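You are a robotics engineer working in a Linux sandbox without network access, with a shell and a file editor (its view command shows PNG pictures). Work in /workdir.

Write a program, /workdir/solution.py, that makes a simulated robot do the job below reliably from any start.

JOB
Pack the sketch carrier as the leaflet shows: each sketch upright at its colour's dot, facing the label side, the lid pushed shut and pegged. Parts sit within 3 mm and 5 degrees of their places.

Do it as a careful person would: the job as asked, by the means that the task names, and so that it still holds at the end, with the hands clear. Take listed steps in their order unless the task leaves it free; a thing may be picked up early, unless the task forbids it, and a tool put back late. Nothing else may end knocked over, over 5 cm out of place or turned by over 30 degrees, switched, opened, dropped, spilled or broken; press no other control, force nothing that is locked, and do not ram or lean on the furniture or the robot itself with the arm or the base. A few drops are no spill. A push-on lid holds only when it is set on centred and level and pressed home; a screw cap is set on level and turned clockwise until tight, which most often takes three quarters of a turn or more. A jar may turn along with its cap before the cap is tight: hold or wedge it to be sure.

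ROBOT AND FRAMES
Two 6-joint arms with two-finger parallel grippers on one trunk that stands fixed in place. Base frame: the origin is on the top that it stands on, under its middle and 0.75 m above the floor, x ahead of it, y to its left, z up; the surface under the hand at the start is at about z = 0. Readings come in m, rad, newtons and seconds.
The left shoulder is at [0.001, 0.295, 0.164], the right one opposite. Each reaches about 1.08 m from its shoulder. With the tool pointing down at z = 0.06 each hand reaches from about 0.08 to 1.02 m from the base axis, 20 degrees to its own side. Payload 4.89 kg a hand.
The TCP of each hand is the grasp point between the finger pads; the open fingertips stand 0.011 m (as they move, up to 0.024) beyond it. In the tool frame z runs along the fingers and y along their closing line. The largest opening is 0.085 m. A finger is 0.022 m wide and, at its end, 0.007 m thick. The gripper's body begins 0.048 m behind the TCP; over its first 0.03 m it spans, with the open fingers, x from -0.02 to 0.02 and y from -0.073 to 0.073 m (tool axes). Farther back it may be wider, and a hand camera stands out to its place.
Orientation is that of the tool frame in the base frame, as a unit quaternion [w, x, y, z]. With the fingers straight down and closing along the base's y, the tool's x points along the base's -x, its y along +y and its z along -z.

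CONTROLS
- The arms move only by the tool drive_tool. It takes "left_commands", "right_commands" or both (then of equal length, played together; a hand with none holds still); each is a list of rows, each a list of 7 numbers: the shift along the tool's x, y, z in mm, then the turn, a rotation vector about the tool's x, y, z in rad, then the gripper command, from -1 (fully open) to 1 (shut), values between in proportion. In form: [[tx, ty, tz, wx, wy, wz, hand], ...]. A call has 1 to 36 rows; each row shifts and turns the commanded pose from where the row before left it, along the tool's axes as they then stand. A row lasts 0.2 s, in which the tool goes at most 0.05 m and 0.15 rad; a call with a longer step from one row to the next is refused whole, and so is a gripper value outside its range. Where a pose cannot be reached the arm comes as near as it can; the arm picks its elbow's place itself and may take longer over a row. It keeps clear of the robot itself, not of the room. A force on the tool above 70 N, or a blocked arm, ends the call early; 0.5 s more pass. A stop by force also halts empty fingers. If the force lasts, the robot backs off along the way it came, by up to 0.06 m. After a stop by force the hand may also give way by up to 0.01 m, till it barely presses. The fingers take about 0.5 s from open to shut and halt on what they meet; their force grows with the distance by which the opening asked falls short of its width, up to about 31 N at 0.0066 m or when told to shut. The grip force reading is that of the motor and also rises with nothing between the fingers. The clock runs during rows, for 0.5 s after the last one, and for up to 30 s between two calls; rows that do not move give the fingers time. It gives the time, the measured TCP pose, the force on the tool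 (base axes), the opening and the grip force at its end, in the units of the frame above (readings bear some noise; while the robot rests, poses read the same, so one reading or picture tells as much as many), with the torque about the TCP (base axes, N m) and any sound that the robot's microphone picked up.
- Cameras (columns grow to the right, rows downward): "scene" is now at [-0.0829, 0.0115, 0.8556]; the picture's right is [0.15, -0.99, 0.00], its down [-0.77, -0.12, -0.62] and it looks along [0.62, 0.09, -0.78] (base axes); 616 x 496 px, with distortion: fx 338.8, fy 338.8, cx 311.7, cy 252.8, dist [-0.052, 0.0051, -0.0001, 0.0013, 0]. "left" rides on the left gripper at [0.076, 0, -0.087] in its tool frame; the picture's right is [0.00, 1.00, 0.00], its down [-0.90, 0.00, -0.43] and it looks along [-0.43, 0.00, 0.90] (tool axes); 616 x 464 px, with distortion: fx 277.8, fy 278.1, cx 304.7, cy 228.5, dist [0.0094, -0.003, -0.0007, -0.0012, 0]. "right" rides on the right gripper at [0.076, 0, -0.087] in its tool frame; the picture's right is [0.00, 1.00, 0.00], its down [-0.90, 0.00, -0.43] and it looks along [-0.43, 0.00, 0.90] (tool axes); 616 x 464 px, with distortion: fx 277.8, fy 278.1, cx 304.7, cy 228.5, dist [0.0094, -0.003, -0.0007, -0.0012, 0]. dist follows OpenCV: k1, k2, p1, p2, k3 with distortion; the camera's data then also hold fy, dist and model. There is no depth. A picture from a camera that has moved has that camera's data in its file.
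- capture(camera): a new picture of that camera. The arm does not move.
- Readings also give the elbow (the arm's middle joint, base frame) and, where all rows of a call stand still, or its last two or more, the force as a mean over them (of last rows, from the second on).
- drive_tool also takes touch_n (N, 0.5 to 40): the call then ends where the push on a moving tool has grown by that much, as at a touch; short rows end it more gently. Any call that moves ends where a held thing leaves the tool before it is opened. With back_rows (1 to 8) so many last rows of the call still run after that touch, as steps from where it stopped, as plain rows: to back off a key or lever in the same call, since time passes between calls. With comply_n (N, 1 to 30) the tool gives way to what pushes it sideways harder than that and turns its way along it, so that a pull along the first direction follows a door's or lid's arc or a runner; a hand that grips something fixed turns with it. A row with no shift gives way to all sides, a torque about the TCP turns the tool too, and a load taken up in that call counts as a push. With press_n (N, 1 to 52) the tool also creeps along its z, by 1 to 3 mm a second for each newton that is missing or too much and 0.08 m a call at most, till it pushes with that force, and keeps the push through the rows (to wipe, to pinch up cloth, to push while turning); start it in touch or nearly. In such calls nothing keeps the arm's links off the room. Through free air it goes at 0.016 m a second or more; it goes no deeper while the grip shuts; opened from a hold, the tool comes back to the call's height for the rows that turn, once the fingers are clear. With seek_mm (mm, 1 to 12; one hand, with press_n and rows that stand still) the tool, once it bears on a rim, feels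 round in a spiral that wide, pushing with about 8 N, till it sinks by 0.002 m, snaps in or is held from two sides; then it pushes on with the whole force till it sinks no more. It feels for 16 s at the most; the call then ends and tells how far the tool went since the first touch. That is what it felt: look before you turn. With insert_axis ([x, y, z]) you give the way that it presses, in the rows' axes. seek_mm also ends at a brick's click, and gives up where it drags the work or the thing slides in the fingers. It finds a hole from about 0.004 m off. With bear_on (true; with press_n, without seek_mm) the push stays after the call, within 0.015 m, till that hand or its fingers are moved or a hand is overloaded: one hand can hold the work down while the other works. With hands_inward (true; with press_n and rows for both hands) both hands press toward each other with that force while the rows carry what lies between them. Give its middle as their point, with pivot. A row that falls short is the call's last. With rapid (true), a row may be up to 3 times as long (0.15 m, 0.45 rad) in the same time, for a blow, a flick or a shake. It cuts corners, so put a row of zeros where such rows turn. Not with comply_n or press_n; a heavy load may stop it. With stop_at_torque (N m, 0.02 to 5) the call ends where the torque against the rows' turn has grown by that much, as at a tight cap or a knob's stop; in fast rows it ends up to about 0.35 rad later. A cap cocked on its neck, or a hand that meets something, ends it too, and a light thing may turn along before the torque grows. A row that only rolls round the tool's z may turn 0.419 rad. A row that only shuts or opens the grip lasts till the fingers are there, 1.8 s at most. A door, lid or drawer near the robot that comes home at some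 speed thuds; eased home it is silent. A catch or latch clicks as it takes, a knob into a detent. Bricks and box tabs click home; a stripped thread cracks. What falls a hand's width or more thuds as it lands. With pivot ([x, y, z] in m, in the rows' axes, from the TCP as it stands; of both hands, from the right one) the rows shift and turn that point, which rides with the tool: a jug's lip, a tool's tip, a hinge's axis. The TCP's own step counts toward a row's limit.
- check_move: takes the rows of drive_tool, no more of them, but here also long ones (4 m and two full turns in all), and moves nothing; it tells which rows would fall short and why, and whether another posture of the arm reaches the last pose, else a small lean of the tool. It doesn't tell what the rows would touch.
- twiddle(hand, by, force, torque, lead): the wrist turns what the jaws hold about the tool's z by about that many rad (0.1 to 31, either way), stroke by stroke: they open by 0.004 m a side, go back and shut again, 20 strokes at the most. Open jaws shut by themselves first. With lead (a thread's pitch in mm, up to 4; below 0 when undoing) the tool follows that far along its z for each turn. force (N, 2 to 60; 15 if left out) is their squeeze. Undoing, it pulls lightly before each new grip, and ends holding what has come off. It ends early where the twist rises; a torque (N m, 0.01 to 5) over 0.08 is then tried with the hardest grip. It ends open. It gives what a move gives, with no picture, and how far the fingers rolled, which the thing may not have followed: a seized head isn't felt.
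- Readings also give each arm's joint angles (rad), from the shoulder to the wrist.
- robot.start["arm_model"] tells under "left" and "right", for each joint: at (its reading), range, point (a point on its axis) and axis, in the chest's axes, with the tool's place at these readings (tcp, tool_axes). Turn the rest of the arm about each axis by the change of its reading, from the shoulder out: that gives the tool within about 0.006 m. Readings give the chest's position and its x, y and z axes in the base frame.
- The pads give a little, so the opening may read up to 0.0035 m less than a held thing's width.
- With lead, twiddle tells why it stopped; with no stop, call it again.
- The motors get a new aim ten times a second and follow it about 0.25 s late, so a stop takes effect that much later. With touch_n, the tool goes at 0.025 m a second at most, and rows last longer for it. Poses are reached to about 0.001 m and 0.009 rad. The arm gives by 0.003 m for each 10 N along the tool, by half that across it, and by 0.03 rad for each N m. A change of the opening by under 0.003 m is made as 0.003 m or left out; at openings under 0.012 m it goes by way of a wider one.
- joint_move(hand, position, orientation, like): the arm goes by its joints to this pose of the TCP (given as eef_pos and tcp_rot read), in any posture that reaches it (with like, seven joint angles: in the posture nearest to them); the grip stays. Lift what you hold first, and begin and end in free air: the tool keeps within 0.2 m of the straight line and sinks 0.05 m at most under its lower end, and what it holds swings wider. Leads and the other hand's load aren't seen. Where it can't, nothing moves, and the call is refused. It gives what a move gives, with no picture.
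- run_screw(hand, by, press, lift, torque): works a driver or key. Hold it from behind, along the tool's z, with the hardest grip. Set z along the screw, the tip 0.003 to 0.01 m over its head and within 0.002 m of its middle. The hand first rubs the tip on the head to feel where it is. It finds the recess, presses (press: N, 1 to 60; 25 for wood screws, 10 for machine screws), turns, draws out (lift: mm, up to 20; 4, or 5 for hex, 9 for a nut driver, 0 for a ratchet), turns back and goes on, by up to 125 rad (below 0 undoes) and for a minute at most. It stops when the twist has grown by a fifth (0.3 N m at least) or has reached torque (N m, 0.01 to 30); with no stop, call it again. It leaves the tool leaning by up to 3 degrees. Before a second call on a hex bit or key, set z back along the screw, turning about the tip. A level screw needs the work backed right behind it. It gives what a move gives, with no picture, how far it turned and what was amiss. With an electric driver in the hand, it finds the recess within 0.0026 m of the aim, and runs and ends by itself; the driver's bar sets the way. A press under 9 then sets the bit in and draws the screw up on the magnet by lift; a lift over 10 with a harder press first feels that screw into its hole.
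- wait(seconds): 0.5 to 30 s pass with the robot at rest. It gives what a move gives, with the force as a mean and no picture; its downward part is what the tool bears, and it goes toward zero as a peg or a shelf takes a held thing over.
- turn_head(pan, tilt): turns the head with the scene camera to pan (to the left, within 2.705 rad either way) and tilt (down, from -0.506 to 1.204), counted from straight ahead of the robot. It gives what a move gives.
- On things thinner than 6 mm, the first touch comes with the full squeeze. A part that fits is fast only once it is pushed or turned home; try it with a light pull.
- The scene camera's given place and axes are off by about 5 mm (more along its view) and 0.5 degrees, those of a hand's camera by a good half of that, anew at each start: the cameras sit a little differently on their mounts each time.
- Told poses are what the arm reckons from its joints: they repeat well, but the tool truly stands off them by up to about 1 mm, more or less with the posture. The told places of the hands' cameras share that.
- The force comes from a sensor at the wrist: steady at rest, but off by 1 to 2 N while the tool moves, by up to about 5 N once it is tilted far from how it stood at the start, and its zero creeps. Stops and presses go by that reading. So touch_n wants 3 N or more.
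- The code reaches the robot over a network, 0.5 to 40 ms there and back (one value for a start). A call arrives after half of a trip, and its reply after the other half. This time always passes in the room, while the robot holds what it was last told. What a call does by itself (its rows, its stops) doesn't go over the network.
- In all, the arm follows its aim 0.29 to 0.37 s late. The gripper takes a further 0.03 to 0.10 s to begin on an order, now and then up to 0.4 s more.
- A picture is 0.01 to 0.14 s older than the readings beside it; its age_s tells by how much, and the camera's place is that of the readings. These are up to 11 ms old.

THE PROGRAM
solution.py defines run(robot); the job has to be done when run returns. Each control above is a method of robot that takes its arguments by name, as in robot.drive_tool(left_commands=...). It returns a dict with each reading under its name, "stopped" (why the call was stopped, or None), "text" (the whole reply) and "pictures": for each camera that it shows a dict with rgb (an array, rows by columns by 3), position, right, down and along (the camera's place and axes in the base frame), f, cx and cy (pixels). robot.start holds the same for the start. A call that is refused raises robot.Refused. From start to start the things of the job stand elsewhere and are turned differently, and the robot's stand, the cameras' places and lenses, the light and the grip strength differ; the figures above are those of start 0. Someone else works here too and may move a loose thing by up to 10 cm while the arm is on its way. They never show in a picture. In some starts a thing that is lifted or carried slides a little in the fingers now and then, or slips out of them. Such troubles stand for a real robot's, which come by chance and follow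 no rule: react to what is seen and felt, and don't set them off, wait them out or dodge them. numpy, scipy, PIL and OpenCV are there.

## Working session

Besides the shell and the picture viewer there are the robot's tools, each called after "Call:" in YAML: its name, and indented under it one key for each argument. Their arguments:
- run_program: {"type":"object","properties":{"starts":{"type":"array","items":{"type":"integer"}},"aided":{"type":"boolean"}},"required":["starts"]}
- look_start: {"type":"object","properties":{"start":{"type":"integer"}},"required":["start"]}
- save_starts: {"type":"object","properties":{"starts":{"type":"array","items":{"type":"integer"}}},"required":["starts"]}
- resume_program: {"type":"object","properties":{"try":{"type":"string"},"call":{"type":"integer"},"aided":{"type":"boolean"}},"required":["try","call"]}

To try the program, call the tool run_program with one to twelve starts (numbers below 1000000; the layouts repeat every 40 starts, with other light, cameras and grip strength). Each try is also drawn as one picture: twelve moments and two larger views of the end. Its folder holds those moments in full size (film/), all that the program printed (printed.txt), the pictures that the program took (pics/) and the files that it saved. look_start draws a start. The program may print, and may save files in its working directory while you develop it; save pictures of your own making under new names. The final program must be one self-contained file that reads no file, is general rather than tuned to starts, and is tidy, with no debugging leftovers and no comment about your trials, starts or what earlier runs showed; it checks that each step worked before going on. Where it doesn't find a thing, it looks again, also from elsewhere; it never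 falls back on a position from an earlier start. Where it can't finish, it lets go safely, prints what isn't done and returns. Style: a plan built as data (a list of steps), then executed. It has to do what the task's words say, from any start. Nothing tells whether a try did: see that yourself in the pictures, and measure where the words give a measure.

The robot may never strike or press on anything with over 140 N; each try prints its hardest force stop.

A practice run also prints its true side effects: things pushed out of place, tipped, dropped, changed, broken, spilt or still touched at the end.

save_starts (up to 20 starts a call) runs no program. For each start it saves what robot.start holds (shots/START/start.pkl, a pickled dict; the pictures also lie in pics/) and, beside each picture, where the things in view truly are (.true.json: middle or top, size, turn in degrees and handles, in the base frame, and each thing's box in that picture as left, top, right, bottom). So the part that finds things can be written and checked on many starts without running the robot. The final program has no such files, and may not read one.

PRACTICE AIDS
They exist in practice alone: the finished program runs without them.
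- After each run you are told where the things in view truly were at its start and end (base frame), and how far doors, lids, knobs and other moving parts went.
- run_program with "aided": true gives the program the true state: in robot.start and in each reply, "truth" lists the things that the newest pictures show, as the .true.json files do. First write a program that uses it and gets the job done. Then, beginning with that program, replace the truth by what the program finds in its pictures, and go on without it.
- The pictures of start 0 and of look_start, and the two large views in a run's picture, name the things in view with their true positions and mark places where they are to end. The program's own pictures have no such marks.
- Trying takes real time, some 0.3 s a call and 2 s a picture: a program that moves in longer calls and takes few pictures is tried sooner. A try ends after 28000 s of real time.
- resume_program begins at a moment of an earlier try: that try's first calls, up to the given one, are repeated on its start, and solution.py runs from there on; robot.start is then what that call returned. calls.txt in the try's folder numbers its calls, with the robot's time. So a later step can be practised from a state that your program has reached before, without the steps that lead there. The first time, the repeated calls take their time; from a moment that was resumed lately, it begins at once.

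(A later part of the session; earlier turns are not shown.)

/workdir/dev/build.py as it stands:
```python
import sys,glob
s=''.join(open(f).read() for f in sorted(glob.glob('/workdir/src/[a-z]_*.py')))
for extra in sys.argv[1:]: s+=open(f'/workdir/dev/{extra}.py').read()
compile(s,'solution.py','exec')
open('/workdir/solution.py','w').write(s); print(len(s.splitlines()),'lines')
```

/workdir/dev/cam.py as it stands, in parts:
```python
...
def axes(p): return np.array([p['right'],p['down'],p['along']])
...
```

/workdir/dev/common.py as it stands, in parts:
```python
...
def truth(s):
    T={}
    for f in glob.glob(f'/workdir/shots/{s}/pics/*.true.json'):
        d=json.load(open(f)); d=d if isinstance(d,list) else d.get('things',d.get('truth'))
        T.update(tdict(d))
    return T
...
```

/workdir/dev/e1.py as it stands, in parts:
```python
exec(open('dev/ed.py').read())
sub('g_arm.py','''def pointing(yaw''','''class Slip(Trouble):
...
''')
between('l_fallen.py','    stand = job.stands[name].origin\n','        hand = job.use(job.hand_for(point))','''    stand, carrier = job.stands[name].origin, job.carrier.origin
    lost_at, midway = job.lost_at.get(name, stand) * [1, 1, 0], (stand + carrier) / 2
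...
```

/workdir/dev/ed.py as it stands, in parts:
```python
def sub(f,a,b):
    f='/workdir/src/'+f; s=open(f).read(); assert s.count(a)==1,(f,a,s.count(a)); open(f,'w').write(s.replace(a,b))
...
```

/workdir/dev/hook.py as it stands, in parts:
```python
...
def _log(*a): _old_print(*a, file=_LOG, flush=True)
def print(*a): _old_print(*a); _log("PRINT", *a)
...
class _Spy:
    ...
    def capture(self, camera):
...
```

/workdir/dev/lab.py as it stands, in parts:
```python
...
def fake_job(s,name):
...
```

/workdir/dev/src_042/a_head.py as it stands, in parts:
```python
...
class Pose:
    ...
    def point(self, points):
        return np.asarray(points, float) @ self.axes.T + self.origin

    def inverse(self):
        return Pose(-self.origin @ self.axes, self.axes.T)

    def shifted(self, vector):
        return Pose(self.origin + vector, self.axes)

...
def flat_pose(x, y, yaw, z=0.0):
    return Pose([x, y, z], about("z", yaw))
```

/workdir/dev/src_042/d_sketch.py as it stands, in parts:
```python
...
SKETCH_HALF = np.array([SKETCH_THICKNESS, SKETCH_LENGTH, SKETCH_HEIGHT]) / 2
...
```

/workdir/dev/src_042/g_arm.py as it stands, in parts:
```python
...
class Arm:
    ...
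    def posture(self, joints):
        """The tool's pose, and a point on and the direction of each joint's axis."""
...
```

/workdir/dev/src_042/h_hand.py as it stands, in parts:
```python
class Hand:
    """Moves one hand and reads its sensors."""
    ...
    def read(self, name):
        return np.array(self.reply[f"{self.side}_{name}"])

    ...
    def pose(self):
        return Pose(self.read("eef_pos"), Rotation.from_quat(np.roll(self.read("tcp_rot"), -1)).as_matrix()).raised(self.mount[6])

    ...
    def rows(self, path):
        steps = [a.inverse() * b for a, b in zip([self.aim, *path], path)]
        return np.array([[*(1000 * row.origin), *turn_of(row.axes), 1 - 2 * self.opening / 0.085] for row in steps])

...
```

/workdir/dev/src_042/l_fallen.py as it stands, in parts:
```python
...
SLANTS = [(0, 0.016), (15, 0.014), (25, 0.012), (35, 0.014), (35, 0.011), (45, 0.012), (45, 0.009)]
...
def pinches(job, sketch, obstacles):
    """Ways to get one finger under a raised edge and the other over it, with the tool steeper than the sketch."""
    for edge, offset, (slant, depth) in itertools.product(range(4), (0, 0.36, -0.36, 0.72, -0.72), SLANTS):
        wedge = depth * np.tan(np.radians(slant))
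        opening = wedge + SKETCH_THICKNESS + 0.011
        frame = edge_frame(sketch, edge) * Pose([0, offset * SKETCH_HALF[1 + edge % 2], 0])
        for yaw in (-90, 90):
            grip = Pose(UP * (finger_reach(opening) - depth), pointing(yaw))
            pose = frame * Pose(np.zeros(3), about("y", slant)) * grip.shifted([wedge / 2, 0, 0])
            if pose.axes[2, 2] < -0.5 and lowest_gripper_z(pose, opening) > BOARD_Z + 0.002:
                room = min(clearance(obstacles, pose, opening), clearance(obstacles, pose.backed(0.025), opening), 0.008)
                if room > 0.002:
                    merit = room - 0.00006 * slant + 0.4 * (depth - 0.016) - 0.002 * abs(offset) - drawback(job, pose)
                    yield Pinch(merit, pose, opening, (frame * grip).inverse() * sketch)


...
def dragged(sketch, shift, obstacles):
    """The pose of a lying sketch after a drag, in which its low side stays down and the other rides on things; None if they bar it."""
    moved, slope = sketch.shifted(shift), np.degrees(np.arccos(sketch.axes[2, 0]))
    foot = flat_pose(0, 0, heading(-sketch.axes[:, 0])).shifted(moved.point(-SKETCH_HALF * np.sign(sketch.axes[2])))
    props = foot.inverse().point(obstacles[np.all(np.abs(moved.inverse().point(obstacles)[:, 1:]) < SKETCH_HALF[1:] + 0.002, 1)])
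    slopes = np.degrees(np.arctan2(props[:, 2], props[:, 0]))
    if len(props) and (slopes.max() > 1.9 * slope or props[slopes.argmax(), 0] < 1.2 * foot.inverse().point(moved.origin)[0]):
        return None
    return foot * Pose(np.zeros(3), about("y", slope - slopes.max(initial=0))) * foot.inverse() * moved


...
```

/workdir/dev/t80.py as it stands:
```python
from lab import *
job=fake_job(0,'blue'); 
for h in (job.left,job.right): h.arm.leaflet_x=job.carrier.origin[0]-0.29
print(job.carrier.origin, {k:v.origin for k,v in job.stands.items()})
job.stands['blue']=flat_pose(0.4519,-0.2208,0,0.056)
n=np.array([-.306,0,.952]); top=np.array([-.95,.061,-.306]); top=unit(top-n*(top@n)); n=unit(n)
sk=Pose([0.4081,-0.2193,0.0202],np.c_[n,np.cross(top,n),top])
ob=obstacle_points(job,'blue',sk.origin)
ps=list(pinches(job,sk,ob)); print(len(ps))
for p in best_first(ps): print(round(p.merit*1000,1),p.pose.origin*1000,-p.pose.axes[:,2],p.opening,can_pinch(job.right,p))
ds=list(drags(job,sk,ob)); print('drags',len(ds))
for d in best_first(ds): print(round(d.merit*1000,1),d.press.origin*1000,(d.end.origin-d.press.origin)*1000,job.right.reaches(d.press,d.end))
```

```bash
cd /workdir; cat > /tmp/e.py <<'E'
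exec(open('dev/ed.py').read())
sub('l_fallen.py','(0, 0.36, -0.36, 0.72, -0.72), SLANTS','(0, 0.36, -0.36, 0.72, -0.72, 0.86, -0.86), SLANTS')
sub('l_fallen.py','''    moved, slope = sketch.shifted(shift), np.degrees(np.arccos(sketch.axes[2, 0]))
''','''    def in_line_with(pose):
        return np.all(np.abs(pose.inverse().point(obstacles)[:, 1:]) < SKETCH_HALF[1:] + 0.002, 1)

    moved, slope = sketch.shifted(shift), np.degrees(np.arccos(sketch.axes[2, 0]))
    overhead = in_line_with(sketch) & (sketch.inverse().point(obstacles)[:, 0] > 0.008)
''')
sub('l_fallen.py','obstacles[np.all(np.abs(moved.inverse().point(obstacles)[:, 1:]) < SKETCH_HALF[1:] + 0.002, 1)])','obstacles[in_line_with(moved) & ~overhead])')
E
python3 /tmp/e.py; cd dev; python3 t80.py | tail -32;  python3 fam.py 0 72
```

```text
[0.52 0.01 0.  ] {'blue': array([ 0.45, -0.22,  0.06]), 'pink': array([ 0.56, -0.22,  0.06]), 'orange': array([ 0.67, -0.22,  0.06]), 'yellow': array([0.45, 0.35, 0.06]), 'green': array([0.56, 0.35, 0.06]), 'purple': array([0.67, 0.35, 0.06])}
18
2.2 [ 452.   -276.17   44.95] [ 0.6  -0.05  0.8 ] 0.021702282920306806 True
2.2 [ 452.   -276.17   44.95] [ 0.6  -0.05  0.8 ] 0.021702282920306806 True
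2.0 [ 447.32 -275.9    45.27] [ 0.46 -0.04  0.89] 0.026 True
2.0 [ 447.32 -275.9    45.27] [ 0.46 -0.04  0.89] 0.026 True
1.7 [ 454.12 -276.25   42.68] [ 0.73 -0.06  0.68] 0.019595691897859983 True
1.7 [ 454.12 -276.25   42.68] [ 0.73 -0.06  0.68] 0.019595691897859983 True
1.3 [ 455.5  -168.67   45.06] [ 0.6  -0.05  0.8 ] 0.023802905534935935 True
0.9 [ 455.5  -168.67   45.06] [ 0.6  -0.05  0.8 ] 0.023802905534935935 True
0.8 [ 450.14 -276.11   47.49] [ 0.46 -0.04  0.89] 0.022999999999999996 True
0.8 [ 450.14 -276.11   47.49] [ 0.46 -0.04  0.89] 0.022999999999999996 True
0.1 [ 458.25 -168.87   46.95] [ 0.6  -0.05  0.8 ] 0.021702282920306806 True
0.1 [ 458.25 -168.87   46.95] [ 0.6  -0.05  0.8 ] 0.021702282920306806 True
-0.1 [ 453.57 -168.6    47.28] [ 0.46 -0.04  0.89] 0.026 True
-0.9 [ 453.57 -168.6    47.28] [ 0.46 -0.04  0.89] 0.026 True
-1.2 [ 460.36 -168.95   44.68] [ 0.73 -0.06  0.68] 0.019595691897859983 True
-1.2 [ 460.36 -168.95   44.68] [ 0.73 -0.06  0.68] 0.019595691897859983 True
-1.3 [ 456.39 -168.81   49.5 ] [ 0.46 -0.04  0.89] 0.022999999999999996 True
-1.7 [ 456.39 -168.81   49.5 ] [ 0.46 -0.04  0.89] 0.022999999999999996 True
drags 5
4.5 [ 394.05 -219.3    41.26] [ -0.34 -44.     0.79] False
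4.4 [ 394.05 -219.3    41.26] [ 12.64 -44.     2.86] False
4.3 [ 394.05 -219.3    41.26] [ -0.34 -22.     0.79] True
4.2 [ 394.05 -219.3    41.26] [ 12.64 -22.     2.86] False
3.4 [ 394.05 -219.3    41.26] [12.64  0.    2.86] True
2 purple -1 over 4 dy -5 yaw 1 slope 14 P-12
8 yellow 1 over 2 dy -10 yaw 2 slope 13 DP3
0 purple -1 over 4 dy 0 yaw 3 slope 13 P-12
8 orange -1 over 2 dy -4 yaw 6 slope 13 P-12
2 yellow 1 over 2 dy 14 yaw 1 slope 13 DDFAIL
fail 1 drag 2 of 72
```

```bash
cd /workdir; cat > dev/exp_leaf.py <<'E'

_LF = [None]
_m2 = Hand.move
def _move3(self, *goals, **k):
    j0 = self.read("joint angles")
    try:
        return _m2(self, *goals, **k)
    finally:
        t = [t for t in self.reply.get("truth") or [] if "leaflet" in t["name"]]
        if not t and np.abs(self.read("joint angles") - j0).max() > 0.05:
            t = [t for t in self.robot.r.capture(camera="scene").get("truth") or [] if "leaflet" in t["name"]]
        if t:
            now = (tuple(t[0]["centre"]), t[0].get("yaw"), t[0].get("tilt"))
            if now != _LF[0]: _log("LEAF", now, "joints", list(np.round(j0, 2)), "->", list(np.round(self.read("joint angles"), 2)), "elbow", self.read("elbow") * 1000)
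            _LF[0] = now
        _log("JOINTS", self.side, *np.round(self.read("joint angles"), 3))
Hand.move = _move3
E
python3 dev/build.py hook exp_leaf
```

```text
2133 lines
```

Call:
run_program:
  starts: [91,88,80,84]
  aided: true

```text
start 91: the program ran to its end; ended at 375 s after 309 calls; force stops 0; side effects: none; picture: runs/044_start91/film.png
truly, at the start (base frame, m): pink sea sketch middle [0.561, -0.32, 0.056], turned 90.0 degrees; yellow sea sketch middle [0.451, 0.255, 0.056], turned 90.0 degrees; blue sea sketch middle [0.451, -0.32, 0.056], turned 90.0 degrees; green sea sketch middle [0.561, 0.255, 0.056], turned 90.0 degrees; orange sea sketch middle [0.671, -0.32, 0.056], turned 90.0 degrees; purple sea sketch middle [0.671, 0.255, 0.056], turned 90.0 degrees; sliding lid middle [0.638, 0.086, 0.023], turned 90.0 degrees; locking peg middle [0.729, -0.186, 0.016], turned -134.0 degrees; sketch carrier middle [0.515, -0.094, 0.065], turned 90.0 degrees; sketch carrier work board middle [0.55, -0.05, 0.015], turned 90.0 degrees; sketch carrier leaflet middle [0.214, -0.071, 0.133], turned 81.0 degrees
truly, at the end (base frame, m): pink sea sketch middle [0.568, -0.108, 0.062], turned 92.0 degrees; yellow sea sketch middle [0.548, -0.107, 0.062], turned 92.0 degrees; blue sea sketch middle [0.528, -0.109, 0.062], turned 92.0 degrees; green sea sketch middle [0.508, -0.108, 0.062], turned 92.0 degrees; orange sea sketch middle [0.488, -0.109, 0.062], turned 92.0 degrees; purple sea sketch middle [0.468, -0.111, 0.062], turned 92.0 degrees; sliding lid middle [0.518, -0.099, 0.122], turned 92.0 degrees; locking peg middle [0.516, -0.036, 0.113], turned -45.0 degrees; sketch carrier leaflet middle [0.241, -0.052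, 0.133], turned 85.0 degrees; sketch carrier middle [0.518, -0.103, 0.065], turned 92.0 degrees
The carrier is packed, shut and pegged.

start 88: the program ran to its end; ended at 603 s after 501 calls; force stops 0; side effects: none; picture: runs/044_start88/film.png
truly, at the start (base frame, m): pink sea sketch middle [0.511, -0.32, 0.056], turned 90.0 degrees; yellow sea sketch middle [0.401, 0.255, 0.056], turned 90.0 degrees; blue sea sketch middle [0.401, -0.32, 0.056], turned 90.0 degrees; green sea sketch middle [0.511, 0.255, 0.056], turned 90.0 degrees; orange sea sketch middle [0.621, -0.32, 0.056], turned 90.0 degrees; purple sea sketch middle [0.621, 0.255, 0.056], turned 90.0 degrees; sliding lid middle [0.588, 0.086, 0.023], turned 90.0 degrees; locking peg middle [0.67, -0.159, 0.016], turned -56.0 degrees; sketch carrier leaflet middle [0.186, -0.064, 0.133], turned 88.0 degrees; sketch carrier middle [0.465, -0.094, 0.065], turned 90.0 degrees; sketch carrier work board middle [0.5, -0.05, 0.015], turned 90.0 degrees
truly, at the end (base frame, m): pink sea sketch middle [0.521, -0.104, 0.062], turned 91.0 degrees; yellow sea sketch middle [0.501, -0.105, 0.062], turned 91.0 degrees; blue sea sketch middle [0.481, -0.105, 0.062], turned 91.0 degrees; green sea sketch middle [0.461, -0.106, 0.062], turned 91.0 degrees; orange sea sketch middle [0.441, -0.106, 0.062], turned 91.0 degrees; purple sea sketch middle [0.421, -0.107, 0.062], turned 91.0 degrees; sliding lid middle [0.471, -0.096, 0.122], turned 91.0 degrees; locking peg middle [0.47, -0.033, 0.113], turned -146.0 degrees; sketch carrier middle [0.471, -0.099, 0.065], turned 91.0 degrees; sketch carrier leaflet middle [0.207, -0.056, 0.133], turned 92.0 degrees
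pack the yellow sketch: it doesn't show
pack the yellow sketch: it doesn't show
pack the yellow sketch: it doesn't show
pack the yellow sketch: it doesn't show
pack the yellow sketch: it doesn't show
The carrier is packed, shut and pegged.

start 80: the program ran to its end; ended at 416 s after 368 calls; force stops 0; side effects: none; picture: runs/044_start80/film.png
truly, at the start (base frame, m): pink sea sketch middle [0.561, -0.22, 0.056], turned 90.0 degrees; yellow sea sketch middle [0.451, 0.355, 0.056], turned 90.0 degrees; blue sea sketch middle [0.451, -0.22, 0.056], turned 90.0 degrees; green sea sketch middle [0.561, 0.355, 0.056], turned 90.0 degrees; orange sea sketch middle [0.671, -0.22, 0.056], turned 90.0 degrees; purple sea sketch middle [0.671, 0.355, 0.056], turned 90.0 degrees; sliding lid middle [0.638, 0.186, 0.023], turned 90.0 degrees; locking peg middle [0.62, -0.08, 0.027], turned 16.0 degrees; sketch carrier middle [0.515, 0.006, 0.065], turned 90.0 degrees; sketch carrier work board middle [0.55, 0.05, 0.015], turned 90.0 degrees; sketch carrier leaflet middle [0.232, -0.02, 0.133], turned 101.0 degrees
truly, at the end (base frame, m): pink sea sketch middle [0.573, -0.007, 0.062], turned 92.0 degrees; yellow sea sketch middle [0.552, -0.007, 0.062], turned 92.0 degrees; blue sea sketch middle [0.533, -0.007, 0.062], turned 92.0 degrees; green sea sketch middle [0.512, -0.008, 0.062], turned 92.0 degrees; orange sea sketch middle [0.492, -0.009, 0.062], turned 92.0 degrees; purple sea sketch middle [0.473, -0.01, 0.062], turned 92.0 degrees; sliding lid middle [0.523, 0.002, 0.122], turned 92.0 degrees; locking peg middle [0.521, 0.064, 0.113], turned 150.0 degrees
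pack the orange sketch: it slipped out of the right hand
The carrier is packed, shut and pegged.

start 84: the program ran to its end; ended at 440 s after 349 calls; force stops 0; side effects: none; picture: runs/044_start84/film.png
truly, at the start (base frame, m): pink sea sketch middle [0.561, -0.22, 0.056], turned 90.0 degrees; yellow sea sketch middle [0.451, 0.355, 0.056], turned 90.0 degrees; blue sea sketch middle [0.451, -0.22, 0.056], turned 90.0 degrees; green sea sketch middle [0.561, 0.355, 0.056], turned 90.0 degrees; orange sea sketch middle [0.671, -0.22, 0.056], turned 90.0 degrees; purple sea sketch middle [0.671, 0.355, 0.056], turned 90.0 degrees; sliding lid middle [0.638, 0.186, 0.023], turned 90.0 degrees; locking peg middle [0.621, -0.153, 0.027], turned 161.0 degrees; sketch carrier middle [0.515, 0.006, 0.065], turned 90.0 degrees; sketch carrier work board middle [0.55, 0.05, 0.015], turned 90.0 degrees; sketch carrier leaflet middle [0.226, -0.047, 0.133], turned 84.0 degrees
truly, at the end (base frame, m): pink sea sketch middle [0.573, -0.005, 0.062], turned 91.0 degrees; yellow sea sketch middle [0.553, -0.004, 0.062], turned 91.0 degrees; blue sea sketch middle [0.533, -0.005, 0.062], turned 91.0 degrees; green sea sketch middle [0.513, -0.005, 0.062], turned 91.0 degrees; orange sea sketch middle [0.493, -0.006, 0.062], turned 91.0 degrees; purple sea sketch middle [0.474, -0.007, 0.062], turned 91.0 degrees; sliding lid middle [0.523, 0.004, 0.122], turned 91.0 degrees; locking peg middle [0.523, 0.067, 0.113], turned 163.0 degrees; sketch carrier leaflet middle [0.229, -0.04, 0.133], turned 83.0 degrees
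slide the lid shut: it slipped out of the left hand
slide the lid shut: it slipped out of the left hand
The carrier is packed, shut and pegged.
```

```bash
cd /workdir; for s in 91 88 84; do echo == $s; grep -B1 "^LEAF" runs/044_start$s/log.txt | sed 's/np.float64//g' | cut -c1-250; done; awk '/===== pack the yellow/{f++} f==1' runs/044_start88/log.txt | grep -v "fit_carrier\|JOINTS\|park" | sed 's/TRUTH.*//' | cut -c1-170 | head -50
```

```text
== 91
   3.8 r overviews/park/_move3 [ 360. -340.  380.] e[0.9 0.1 0. ] r[ 0.1 -0.2  0.2] F[-0.4 -0.3 -0.3] gap85.1  
LEAF ((0.214, -0.071, 0.133), 81.0, 0) joints [(-0.08), (-0.48), (0.0), (1.92), (1.44), (1.57), (-0.08)] -> [(-0.19), (-0.5), (0.0), (1.85), (1.36), (1.57), (1.38)] elbow [-137.9 -375.1  537. ]
--
  45.2 r locate_standing/sight_standing/_move3 [ 488.4 -346.9  210. ] e[-0.1 -0.1  0.2] r[0.2 0.2 0.2] F[-0.1 -0.7  0.1] gap14.7  
LEAF ((0.218, -0.073, 0.133), 82.0, 0) joints [(0.45), (0.24), (0.0), (1.69), (1.92), (1.57), (0.44)] -> [(-0.15), (-0.13), (0.0), (2.05), (1.92), (1.57), (1.42)] elbow [   6.9 -405.1  586. ]
--
  49.9 r take_standing/_move3 [ 561.8 -319.4  166. ] e[-0.7  0.  -0.1] r[-0.   0.2  0. ] F[0.  0.  0.4] gap40.0  
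LEAF ((0.226, -0.076, 0.133), 84.0, 0) joints [(-0.11), (0.28), (0.0), (1.6), (1.88), (1.57), (1.46)] -> [(-0.07), (0.11), (0.0), (1.94), (2.05), (1.57), (1.5)] elbow [ 105.9 -415.9  587.2]
--
 213.6 r insert_sketch/watch_carrier/_move3 [ 489.6 -113.4  240. ] e[ 0.1 -0.3  0.6] r[-0.2 -0.   0. ] F[ 0.2 -0.5 -0.3] gap2.9  
LEAF ((0.241, -0.052, 0.133), 85.0, 0) joints [(-0.06), (0.29), (0.0), (1.51), (1.81), (1.57), (1.51)] -> [(0.36), (0.08), (0.0), (1.77), (1.84), (1.57), (1.91)] elbow [  89.2 -402.   588.1]
== 88
   4.0 r overviews/park/_move3 [ 360. -340.  380.] e[-0.1  0.1  0.1] r[-0.   0.3  0.2] F[-0.2  0.2  0.4] gap85.1  
LEAF ((0.186, -0.064, 0.133), 88.0, 0) joints [(0.07), (-0.65), (0.0), (2.06), (1.41), (1.57), (0.07)] -> [(-0.18), (-0.49), (0.0), (1.85), (1.35), (1.57), (1.38)] elbow [-137.1 -376.   538.1]
--
  58.5 r locate_standing/sight_standing/_move3 [ 422.2 -346.8  210. ] e[-0.1 -0.5 -0.2] r[-0.2  0.1 -0. ] F[-0.4 -0.3  0.8] gap14.7  
LEAF ((0.188, -0.064, 0.133), 88.0, 0) joints [(-0.19), (-0.5), (0.0), (1.86), (1.36), (1.57), (1.38)] -> [(-0.17), (-0.31), (0.0), (2.19), (1.88), (1.57), (1.4)] elbow [ -65.9 -391.   569.1]
--
  63.3 r take_standing/_move3 [ 512.6 -319.6  166. ] e[-0.2  0.1  0. ] r[0.2 0.1 0.1] F[-0.2 -0.3  0.4] gap40.0  
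LEAF ((0.197, -0.068, 0.133), 91.0, 0) joints [(-0.12), (0.17), (0.0), (1.75), (1.92), (1.57), (1.46)] -> [(-0.08), (-0.01), (0.0), (2.06), (2.05), (1.57), (1.48)] elbow [  57.1 -413.1  588.8]
--
 301.2 r insert_sketch/watch_carrier/_move3 [ 440.4 -110.1  240. ] e[-0.4 -0.9 -0.1] r[-0.1  0.1  0.1] F[ 0.3 -0.3  0.8] gap2.9  
LEAF ((0.207, -0.056, 0.133), 92.0, 0) joints [(-0.06), (0.18), (0.0), (1.65), (1.83), (1.57), (1.51)] -> [(0.41), (-0.01), (0.0), (1.86), (1.85), (1.57), (1.96)] elbow [  53.  -416.   588.9]
== 84
   3.8 r overviews/park/_move3 [ 360. -340.  380.] e[ 0.1  0.1 -0.1] r[-0.   0.2 -0. ] F[ 0.7 -0.1  0. ] gap85.3  
LEAF ((0.226, -0.047, 0.133), 84.0, 0) joints [(0.06), (-0.11), (0.0), (1.66), (1.56), (1.57), (0.06)] -> [(-0.18), (-0.49), (0.0), (1.85), (1.35), (1.57), (1.39)] elbow [-137.3 -376.   538.1]
--
 220.6 r insert_sketch/watch_carrier/_move3 [491.5 -10.5 240. ] e[-0.5 -0.3 -0.5] r[-0.2  0.1 -0.3] F[ 0.8 -0.6 -0.4] gap2.8  
LEAF ((0.229, -0.04, 0.133), 83.0, 0) joints [(0.11), (0.36), (0.0), (1.43), (1.78), (1.57), (1.67)] -> [(0.53), (0.24), (0.0), (1.58), (1.82), (1.57), (2.09)] elbow [ 142.9 -363.   577.1]
===== pack the yellow sketch
   PIC 22 scene sketch_spots/pictures/scene 
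      spot_sketch yellow 
   PIC 23 scene sketch_spots/pictures/scene 
      spot_sketch yellow 
  98.8 l pictures/overviews/_move3 [520.  50. 420.] e[-0.6 -0.9 -0.3] r[ 0.   0.  -0.1] F[-0.1  0.4 -0.2] gap15.2  
   PIC 24 left sketch_spots/pictures/overviews 
      spot_sketch yellow 
 106.7 r pictures/overviews/_move3 [ 620. -120.  420.] e[-1.3  0.8  0.8] r[-0.2  0.   0.1] F[-0.5 -0.4  0.7] gap60.5  
   PIC 25 right sketch_spots/pictures/overviews 
      spot_sketch yellow 
 114.5 l pictures/overviews/_move3 [620. 250. 420.] e[ 0.8 -0.3 -0. ] r[ 0.2 -0.1 -0.1] F[-0.2  0.5 -0.3] gap15.2  
   PIC 26 left sketch_spots/pictures/overviews 
      spot_sketch yellow 
 122.3 r pictures/overviews/_move3 [ 460. -250.  420.] e[ 0.3  0.3 -0.4] r[0.1 0.  0.1] F[-1.1 -0.3  0.2] gap60.5  
   PIC 27 right sketch_spots/pictures/overviews 
      spot_sketch yellow 
PRINT pack the yellow sketch: it doesn't show
 130.2 l sketch_is_packed/watch_carrier/_move3 [441.9 -94.1 240. ] e[0.7 0.3 0.4] r[-0.2 -0.  -0.3] F[0.4 0.  0.2] gap15.2  
   PIC 28 left sketch_is_packed/watch_carrier 
      edge contrast 4
      edge_shows False
   PIC 29 scene sketch_spots/pictures/scene 
      spot_sketch yellow 
   PIC 30 scene sketch_spots/pictures/scene 
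      spot_sketch yellow 
 138.1 l pictures/overviews/_move3 [520.  50. 420.] e[-0.2 -0.3 -0. ] r[0.2 0.  0.2] F[-0.2  0.5  0.1] gap15.2  
   PIC 31 left sketch_spots/pictures/overviews 
      spot_sketch yellow 
 145.9 r pictures/overviews/_move3 [ 620. -120.  420.] e[-0.5  0.3  0.4] r[-0.1 -0.1 -0.1] F[-0.7 -0.7  0.2] gap60.5  
   PIC 32 right sketch_spots/pictures/overviews 
      spot_sketch yellow 
 153.8 l pictures/overviews/_move3 [620. 250. 420.] e[0.2 0.7 0.4] r[0.3 0.  0. ] F[-0.1  0.2 -0.3] gap15.2  
   PIC 33 left sketch_spots/pictures/overviews 
      spot_sketch yellow 
 161.6 r pictures/overviews/_move3 [ 460. -250.  420.] e[ 0.2  0.  -0. ] r[0.2 0.  0.1] F[-0.7  0.3  0.5] gap60.5  
   PIC 34 right sketch_spots/pictures/overviews 
      spot_sketch yellow 
PRINT pack the yellow sketch: it doesn't show
 169.4 l sketch_is_packed/watch_carrier/_move3 [442.8 -93.1 240. ] e[ 0.3 -0.1  1.2] r[-0.2 -0.2 -0. ] F[0.2 0.3 0.4] gap15.2  
   PIC 35 left sketch_is_packed/watch_carrier 
      edge contrast 4
      edge_shows False
   PIC 36 scene sketch_spots/pictures/scene 
      spot_sketch yellow 
   PIC 37 scene sketch_spots/pictures/scene 
      spot_sketch yellow 
 177.4 l pictures/overviews/_move3 [520.  50. 420.] e[-0.4  0.2 -0.1] r[ 0.   0.1 -0.1] F[0.1 0.3 0. ] gap15.2  
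   PIC 38 left sketch_spots/pictures/overviews 
      spot_sketch yellow 
```

```bash
cd /workdir; sed -n 1,75p src/d_sketch.py; cd dev; python3 show.py 3 1 044_start88:22,23,24,25,26,27
```

```text
# ---------------------------------------------------------------- finding the sketches
# A sketch's frame has its origin in its middle, x out of the painted face and z to the picture's top.

SKETCH_HALF = np.array([SKETCH_THICKNESS, SKETCH_LENGTH, SKETCH_HEIGHT]) / 2
FACE_CELL, FACE_ROWS = 0.002, 30
PLAIN = 0.045


def lowest_z(sketch):
    return sketch.origin[2] - np.abs(sketch.axes[2]) @ SKETCH_HALF


def sketch_edges(eye):
    return box_edges(SKETCH_HALF, eye, 0.005)


def edges_above_stand(eye):
    points, directions = sketch_edges(eye)
    shown = (np.abs(points[:, 1]) > 0.042) | (points[:, 2] > 0)
    return points[shown], directions[shown]


def sketch_quads(view, name, bridge):
    for outline, area in blobs(view.painted(COLOURS[name].paint), 120, bridge)[:30]:
        quad = largest_quad(outline)
        if quad is not None and cv2.contourArea(quad) > 0.75 * area and area > 0.5 * cv2.contourArea(outline):
            yield quad


def facing_camera(view, origin, normal, top):
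    normal = normal * np.sign(normal @ (view.pose.origin - origin))
    return Pose(origin, np.c_[normal, np.cross(top, normal), top])


def loose_guesses(view, quad):
    """The poses, in any attitude near the table, in which a sketch would fill the quad."""
    size = cv2.arcLength(quad, True) / 4
    for miss, face in rectangle_poses(view, quad, SKETCH_HALF[1], SKETCH_HALF[2])[:3]:
        distance = np.linalg.norm(face.origin - view.pose.origin)
        if miss < 1.5 + 0.1 * size and abs(face.origin[2] - 0.06) < 0.07 + 0.12 * distance:
            yield facing_camera(view, face.origin, face.axes[:, 2], face.axes[:, 1] * np.sign(face.axes[2, 1] + 1e-9))


def standing_guesses(view, quad):
    """The poses of a sketch that stands on the board with a side of the quad as its top edge."""
    corners = view.onto(quad, BOARD_Z + SKETCH_HEIGHT)
    for a, b in zip(corners, np.roll(corners, 1, 0)):
        if abs(np.linalg.norm(a - b) - SKETCH_LENGTH) < 0.025:
            pose = facing_camera(view, (a + b) / 2 - UP * SKETCH_HALF[2], unit(np.cross(a - b, UP)), UP)
            if pose.axes[:, 0] @ (corners.mean(0) - a) > 0:
                yield pose


def lying_guesses(view, quad):
    """The poses of a sketch that lies on the board with a side of the quad as a long edge."""
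    corners = view.onto(quad, BOARD_Z)
    for first in (0, 1):
        along = unit(corners[first] - corners[first + 1] + corners[first - 1] - corners[first - 2])
        yield facing_camera(view, corners.mean(0), UP, np.cross(along, UP))


def corner_miss(view, quad, sketch):
    """How far a sketch's corners would show from the quad's, as a share of the quad's size."""
    corners = view.project(sketch.point(SKETCH_HALF * [[0, y, z] for y in (-1, 1) for z in (-1, 1)]))
    return np.linalg.norm(corners[:, None] - quad, axis=2).min(1).mean() / (cv2.arcLength(quad, True) / 4)


def spot_sketch(view, name):
    """Rough places of the patches in a picture from afar that could be this sketch, the likeliest first."""
    spots = []
    for quad in sketch_quads(view, name, 5):
        guesses = [*standing_guesses(view, quad), *lying_guesses(view, quad)]
        misses = [corner_miss(view, quad, guess) - 0.05 * guess.axes[2, 2] for guess in guesses]
        spots.append((min(misses), guesses[np.argmin(misses)].origin))
    return [place for miss, place in sorted(spots, key=lambda spot: spot[0]) if miss < 0.3]
```

View /workdir/dev/m.png

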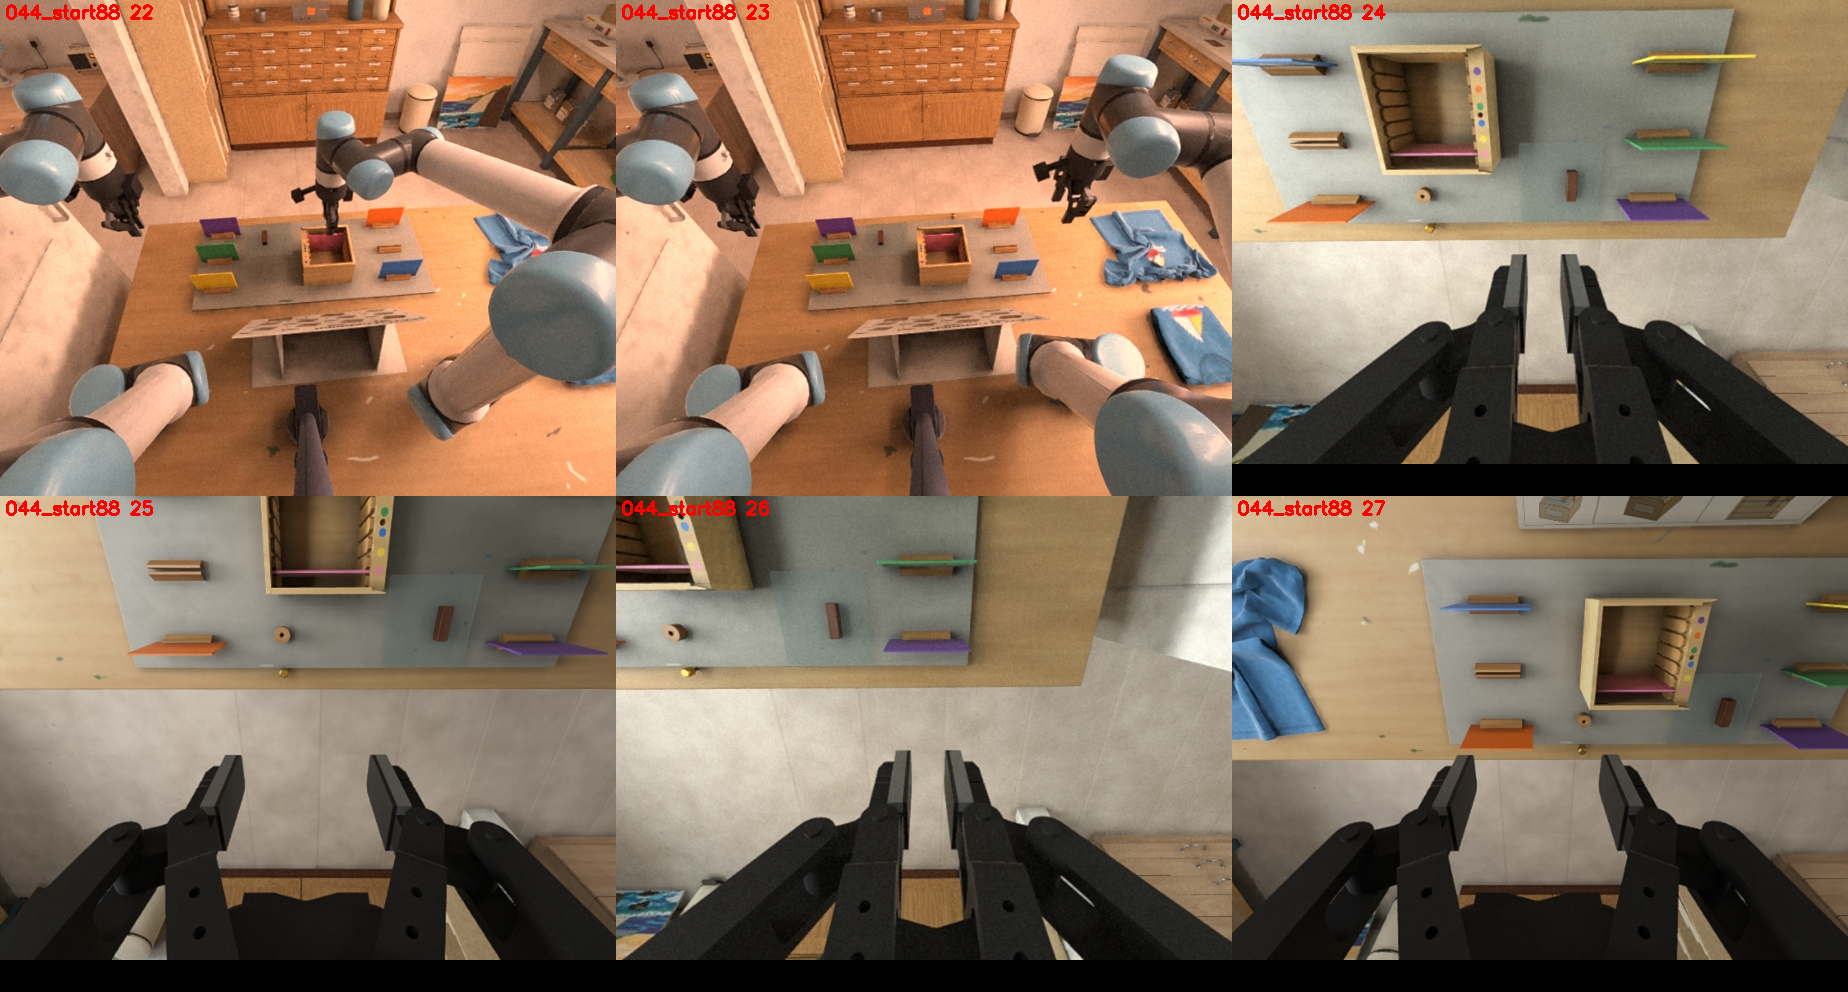

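```bash
cd /workdir/dev; cat > leaf2.py <<'E'
from lab import *
import re
print({k:v for k,v in truth(8)['leaflet'].items() if k!='box'})
job=fake_job(8,'pink')
for s in (91,88,84,80):
    L=open(f'/workdir/runs/044_start{s}/log.txt').read().split('\n'); first=None; rows=[]; last=''
    for l in L:
        if l.startswith('LEAF') and first is None:
            first=[float(x) for x in re.findall(r'-?\d+\.?\d*',l)[:4]]
        if re.match(r' *\d+\.\d [lr] ',l): last=l
        if l.startswith('JOINTS') and first:
            w=l.split(); h=getattr(job,w[1]); j=np.array(w[2:],float)[h.arm.used]
            _,P,A=h.arm.posture(j); ua=P[2]-P[1]
            if not rows: print(P[1],P[2],A[1],ua@A[1])
            lf=flat_pose(first[0],first[1],first[3]-90)
            top=lf.point([[-0.04,y,0.266] for y in np.linspace(-0.19,0.19,40)])
            axis=np.linspace(P[1],P[2]-A[1]*(ua@A[1]),60)
            rows.append((np.linalg.norm(axis[:,None]-top,axis=2).min(),last[:95],j[:2]))
    print(s,first)
    for d,l,j in sorted(rows,key=lambda r:r[0])[:9]: print('  %.0f'%(d*1000),l,j)
E
python3 leaf2.py
```

```text
{'name': 'sketch carrier leaflet', 'centre': [0.186, -0.064, 0.133], 'size': [0.42, 0.193, 0.265], 'yaw': 88.0, 'tilt': 0, 'foot_top_z': [0.0, 0.265]}
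[ 0.09 -0.28  0.16] [-0.14 -0.38  0.54] [0.19 0.98 0.  ] -0.13101368719413334
91 [0.214, -0.071, 0.133, 81.0]
  34  348.1 r take/reach_for/_move3 [ 724.3 -186.    42.2] e[-0.1  0.  -0.1] r[ 0.1 -0.1  0. ] F[-0. [0.15 0.62]
  34  349.8 r take_peg/take/_move3 [ 724.3 -186.    42.2] e[-0.1  0.2 -0.2] r[-0.3 -0.1  0.1] F[-0.3 [0.16 0.62]
  37  202.8 r take_standing/locate_standing/_move3 [ 771.3 -349.3  210. ] e[0.7 0.6 1.1] r[-0.3 -0.2 [-0.09  0.54]
  40  346.3 r take/reach_for/_move3 [ 719.1 -186.2   66.6] e[ 0.  -0.5  0.3] r[0.2 0.1 0. ] F[-0.3   [0.15 0.57]
  41  333.1 r locate_peg/sight_peg/_move3 [ 730.2 -220.2  167.9] e[ 1.  -0.6  0.6] r[-0.1  0.1  0.2] [0.1  0.53]
  44  208.9 r take_standing/take/_move3 [ 672.1 -319.3  106. ] e[-0.5 -0.5 -0.4] r[ 0.2  0.2 -0.1] F [-0.06  0.42]
  44  207.2 r take/reach_for/_move3 [ 672.1 -319.3  106. ] e[-0.  -0.5 -0.5] r[ 0.2 -0.1 -0. ] F[-0. [-0.06  0.41]
  46  205.6 r take/reach_for/_move3 [ 672.1 -319.3  131. ] e[-0.   0.3 -0.2] r[-0.2 -0.1 -0. ] F[-0. [-0.05  0.39]
  49  313.1 r shut_lid/unbrace_carrier/_move3 [ 521.8 -220.2   95. ] e[ 0.1 -3.5 -0.2] r[ 0.1 -0.    [-0.24  0.21]
[ 0.09 -0.28  0.16] [-0.14 -0.38  0.54] [0.18 0.98 0.  ] -0.13101368719413323
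88 [0.186, -0.064, 0.133, 88.0]
  40  289.9 r take_standing/locate_standing/_move3 [ 721.8 -349.8  210. ] e[0.1 1.  0.5] r[-0.1 -0.1 [-0.09  0.42]
  46  576.2 r take/reach_for/_move3 [ 666.3 -159.4   43.4] e[-0.2  0.3  0.5] r[-0.  -0.1 -0.1] F[-0. [0.22 0.54]
  46  577.9 r take_peg/take/_move3 [ 666.3 -159.4   43.4] e[-0.2  0.2  0.5] r[-0.1 -0.1  0.3] F[-0.8 [0.22 0.54]
  48  294.6 r take/reach_for/_move3 [ 622.6 -319.8  106. ] e[-0.2  0.3  0. ] r[-0.1  0.1 -0.1] F[-0. [-0.06  0.32]
  48  296.4 r take_standing/take/_move3 [ 622.6 -319.8  106. ] e[-0.6  0.3  0.1] r[-0.1  0.2 -0.2] F [-0.06  0.32]
  50  537.0 r shut_lid/unbrace_carrier/_move3 [ 474.5 -217.    95. ] e[ 0.5 -2.8  0.4] r[ 0.1  0.  - [-0.26  0.1 ]
  50  512.2 r slide_lid_in/brace_carrier/_move3 [ 473.5 -207.2   85. ] e[0.3 0.4 0.3] r[0.1 0.  0.1] [-0.23  0.13]
  51  292.7 r take/reach_for/_move3 [ 622.6 -319.8  131. ] e[-0.   0.2  0.5] r[-0.1  0.1 -0.1] F[0.2 [-0.06  0.28]
  52  514.3 r slide_lid_in/brace_carrier/_move3 [ 473.1 -187.2   85. ] e[-0.  -0.3  0.2] r[0.2 0.1 0 [-0.18  0.15]
[ 0.09 -0.28  0.16] [-0.14 -0.38  0.54] [0.18 0.98 0.  ] -0.13101368719413334
84 [0.226, -0.047, 0.133, 84.0]
  60  209.5 r take_standing/locate_standing/_move3 [ 772.1 -250.8  210. ] e[0.3 0.5 0.3] r[0.2 0.  0 [0.05 0.58]
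  76  215.8 r take_standing/take/_move3 [ 673.1 -220.8  106.2] e[-0.3  0.2  0.1] r[-0.2  0.2  0.2] F [0.11 0.47]
  76  214.1 r take/reach_for/_move3 [ 673.1 -220.8  106.2] e[ 0.4 -0.   0.2] r[-0.2 -0.1 -0.2] F[ 0. [0.11 0.47]
  79  212.3 r take/reach_for/_move3 [ 673.1 -220.7  131.2] e[ 0.4  0.3 -0.1] r[ 0.3  0.1 -0.1] F[ 0. [0.1  0.44]
  83  415.0 r take/reach_for/_move3 [ 621.2 -154.2   52.9] e[ 1.  -0.1 -0.4] r[-0.1 -0.2 -0. ] F[ 0. [0.23 0.49]
  83  416.7 r take_peg/take/_move3 [ 621.2 -154.2   52.9] e[ 1.  -0.  -0.6] r[-0.1 -0.2 -0. ] F[0.3  [0.23 0.49]
  84  211.4 r take_standing/_move3 [ 673.1 -220.7  166.2] e[0.1 0.1 0. ] r[ 0.3  0.1 -0.1] F[ 0.5 -0 [0.1  0.41]
  87  353.3 r slide_lid_in/brace_carrier/_move3 [ 523.8 -107.5   85. ] e[-0.7  0.2 -1.1] r[-0.3 -0.  [0.02 0.32]
  88  355.4 r slide_lid_in/brace_carrier/_move3 [523.5 -87.5  85. ] e[ 0.3  0.6 -0.5] r[-0.4 -0.1 -0 [0.06 0.34]
[ 0.09 -0.28  0.16] [-0.14 -0.37  0.54] [0.19 0.98 0.  ] -0.13101368719413325
80 [0.232, -0.02, 0.133, 101.0]
  110  240.7 r take_standing/locate_standing/_move3 [ 772.3 -249.2  210. ] e[-0.3  1.3 -0.5] r[ 0.1   [0.05 0.58]
  111  213.0 r take_standing/locate_standing/_move3 [ 771.7 -251.1  210. ] e[ 0.3 -0.3  0.1] r[ 0.1 - [0.05 0.58]
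  126  318.8 l take/reach_for/_move3 [639.2 206.6  40. ] e[ 0.2  0.  -0.2] r[0.1 0.1 0.2] F[0.5 1.1 0 [0.13 0.5 ]
  126  320.4 l take_lid/take/_move3 [639.2 206.6  40. ] e[0.2 0.  0. ] r[ 0.  -0.1  0.2] F[0.2 0.4 2. [0.13 0.5 ]
  127  387.9 r take/reach_for/_move3 [622.4 -83.4  54.4] e[ 0.4 -0.1  0. ] r[-0.3 -0.  -0.1] F[-0.7 - [0.27 0.58]
  127  389.5 r take_peg/take/_move3 [622.4 -83.4  54.4] e[ 0.4 -0.1  0. ] r[-0.3 -0.  -0.1] F[-0.1 -0 [0.27 0.58]
  129  317.1 l take/reach_for/_move3 [639.2 206.6  65. ] e[-0.7  0.8 -0.5] r[0.1 0.3 0.2] F[0.6 0.1 0 [0.13 0.47]
  129  280.0 l take_standing/locate_standing/_move3 [772.8 326.1 210. ] e[0.4 0.9 0.8] r[ 0.  -0.2  0 [-0.06  0.55]
  131  386.3 r take/reach_for/_move3 [626.2 -87.   78.8] e[-0.2  0.2 -1.1] r[0.2 0.  0. ] F[-0.2 -0.5 [0.26 0.55]
```

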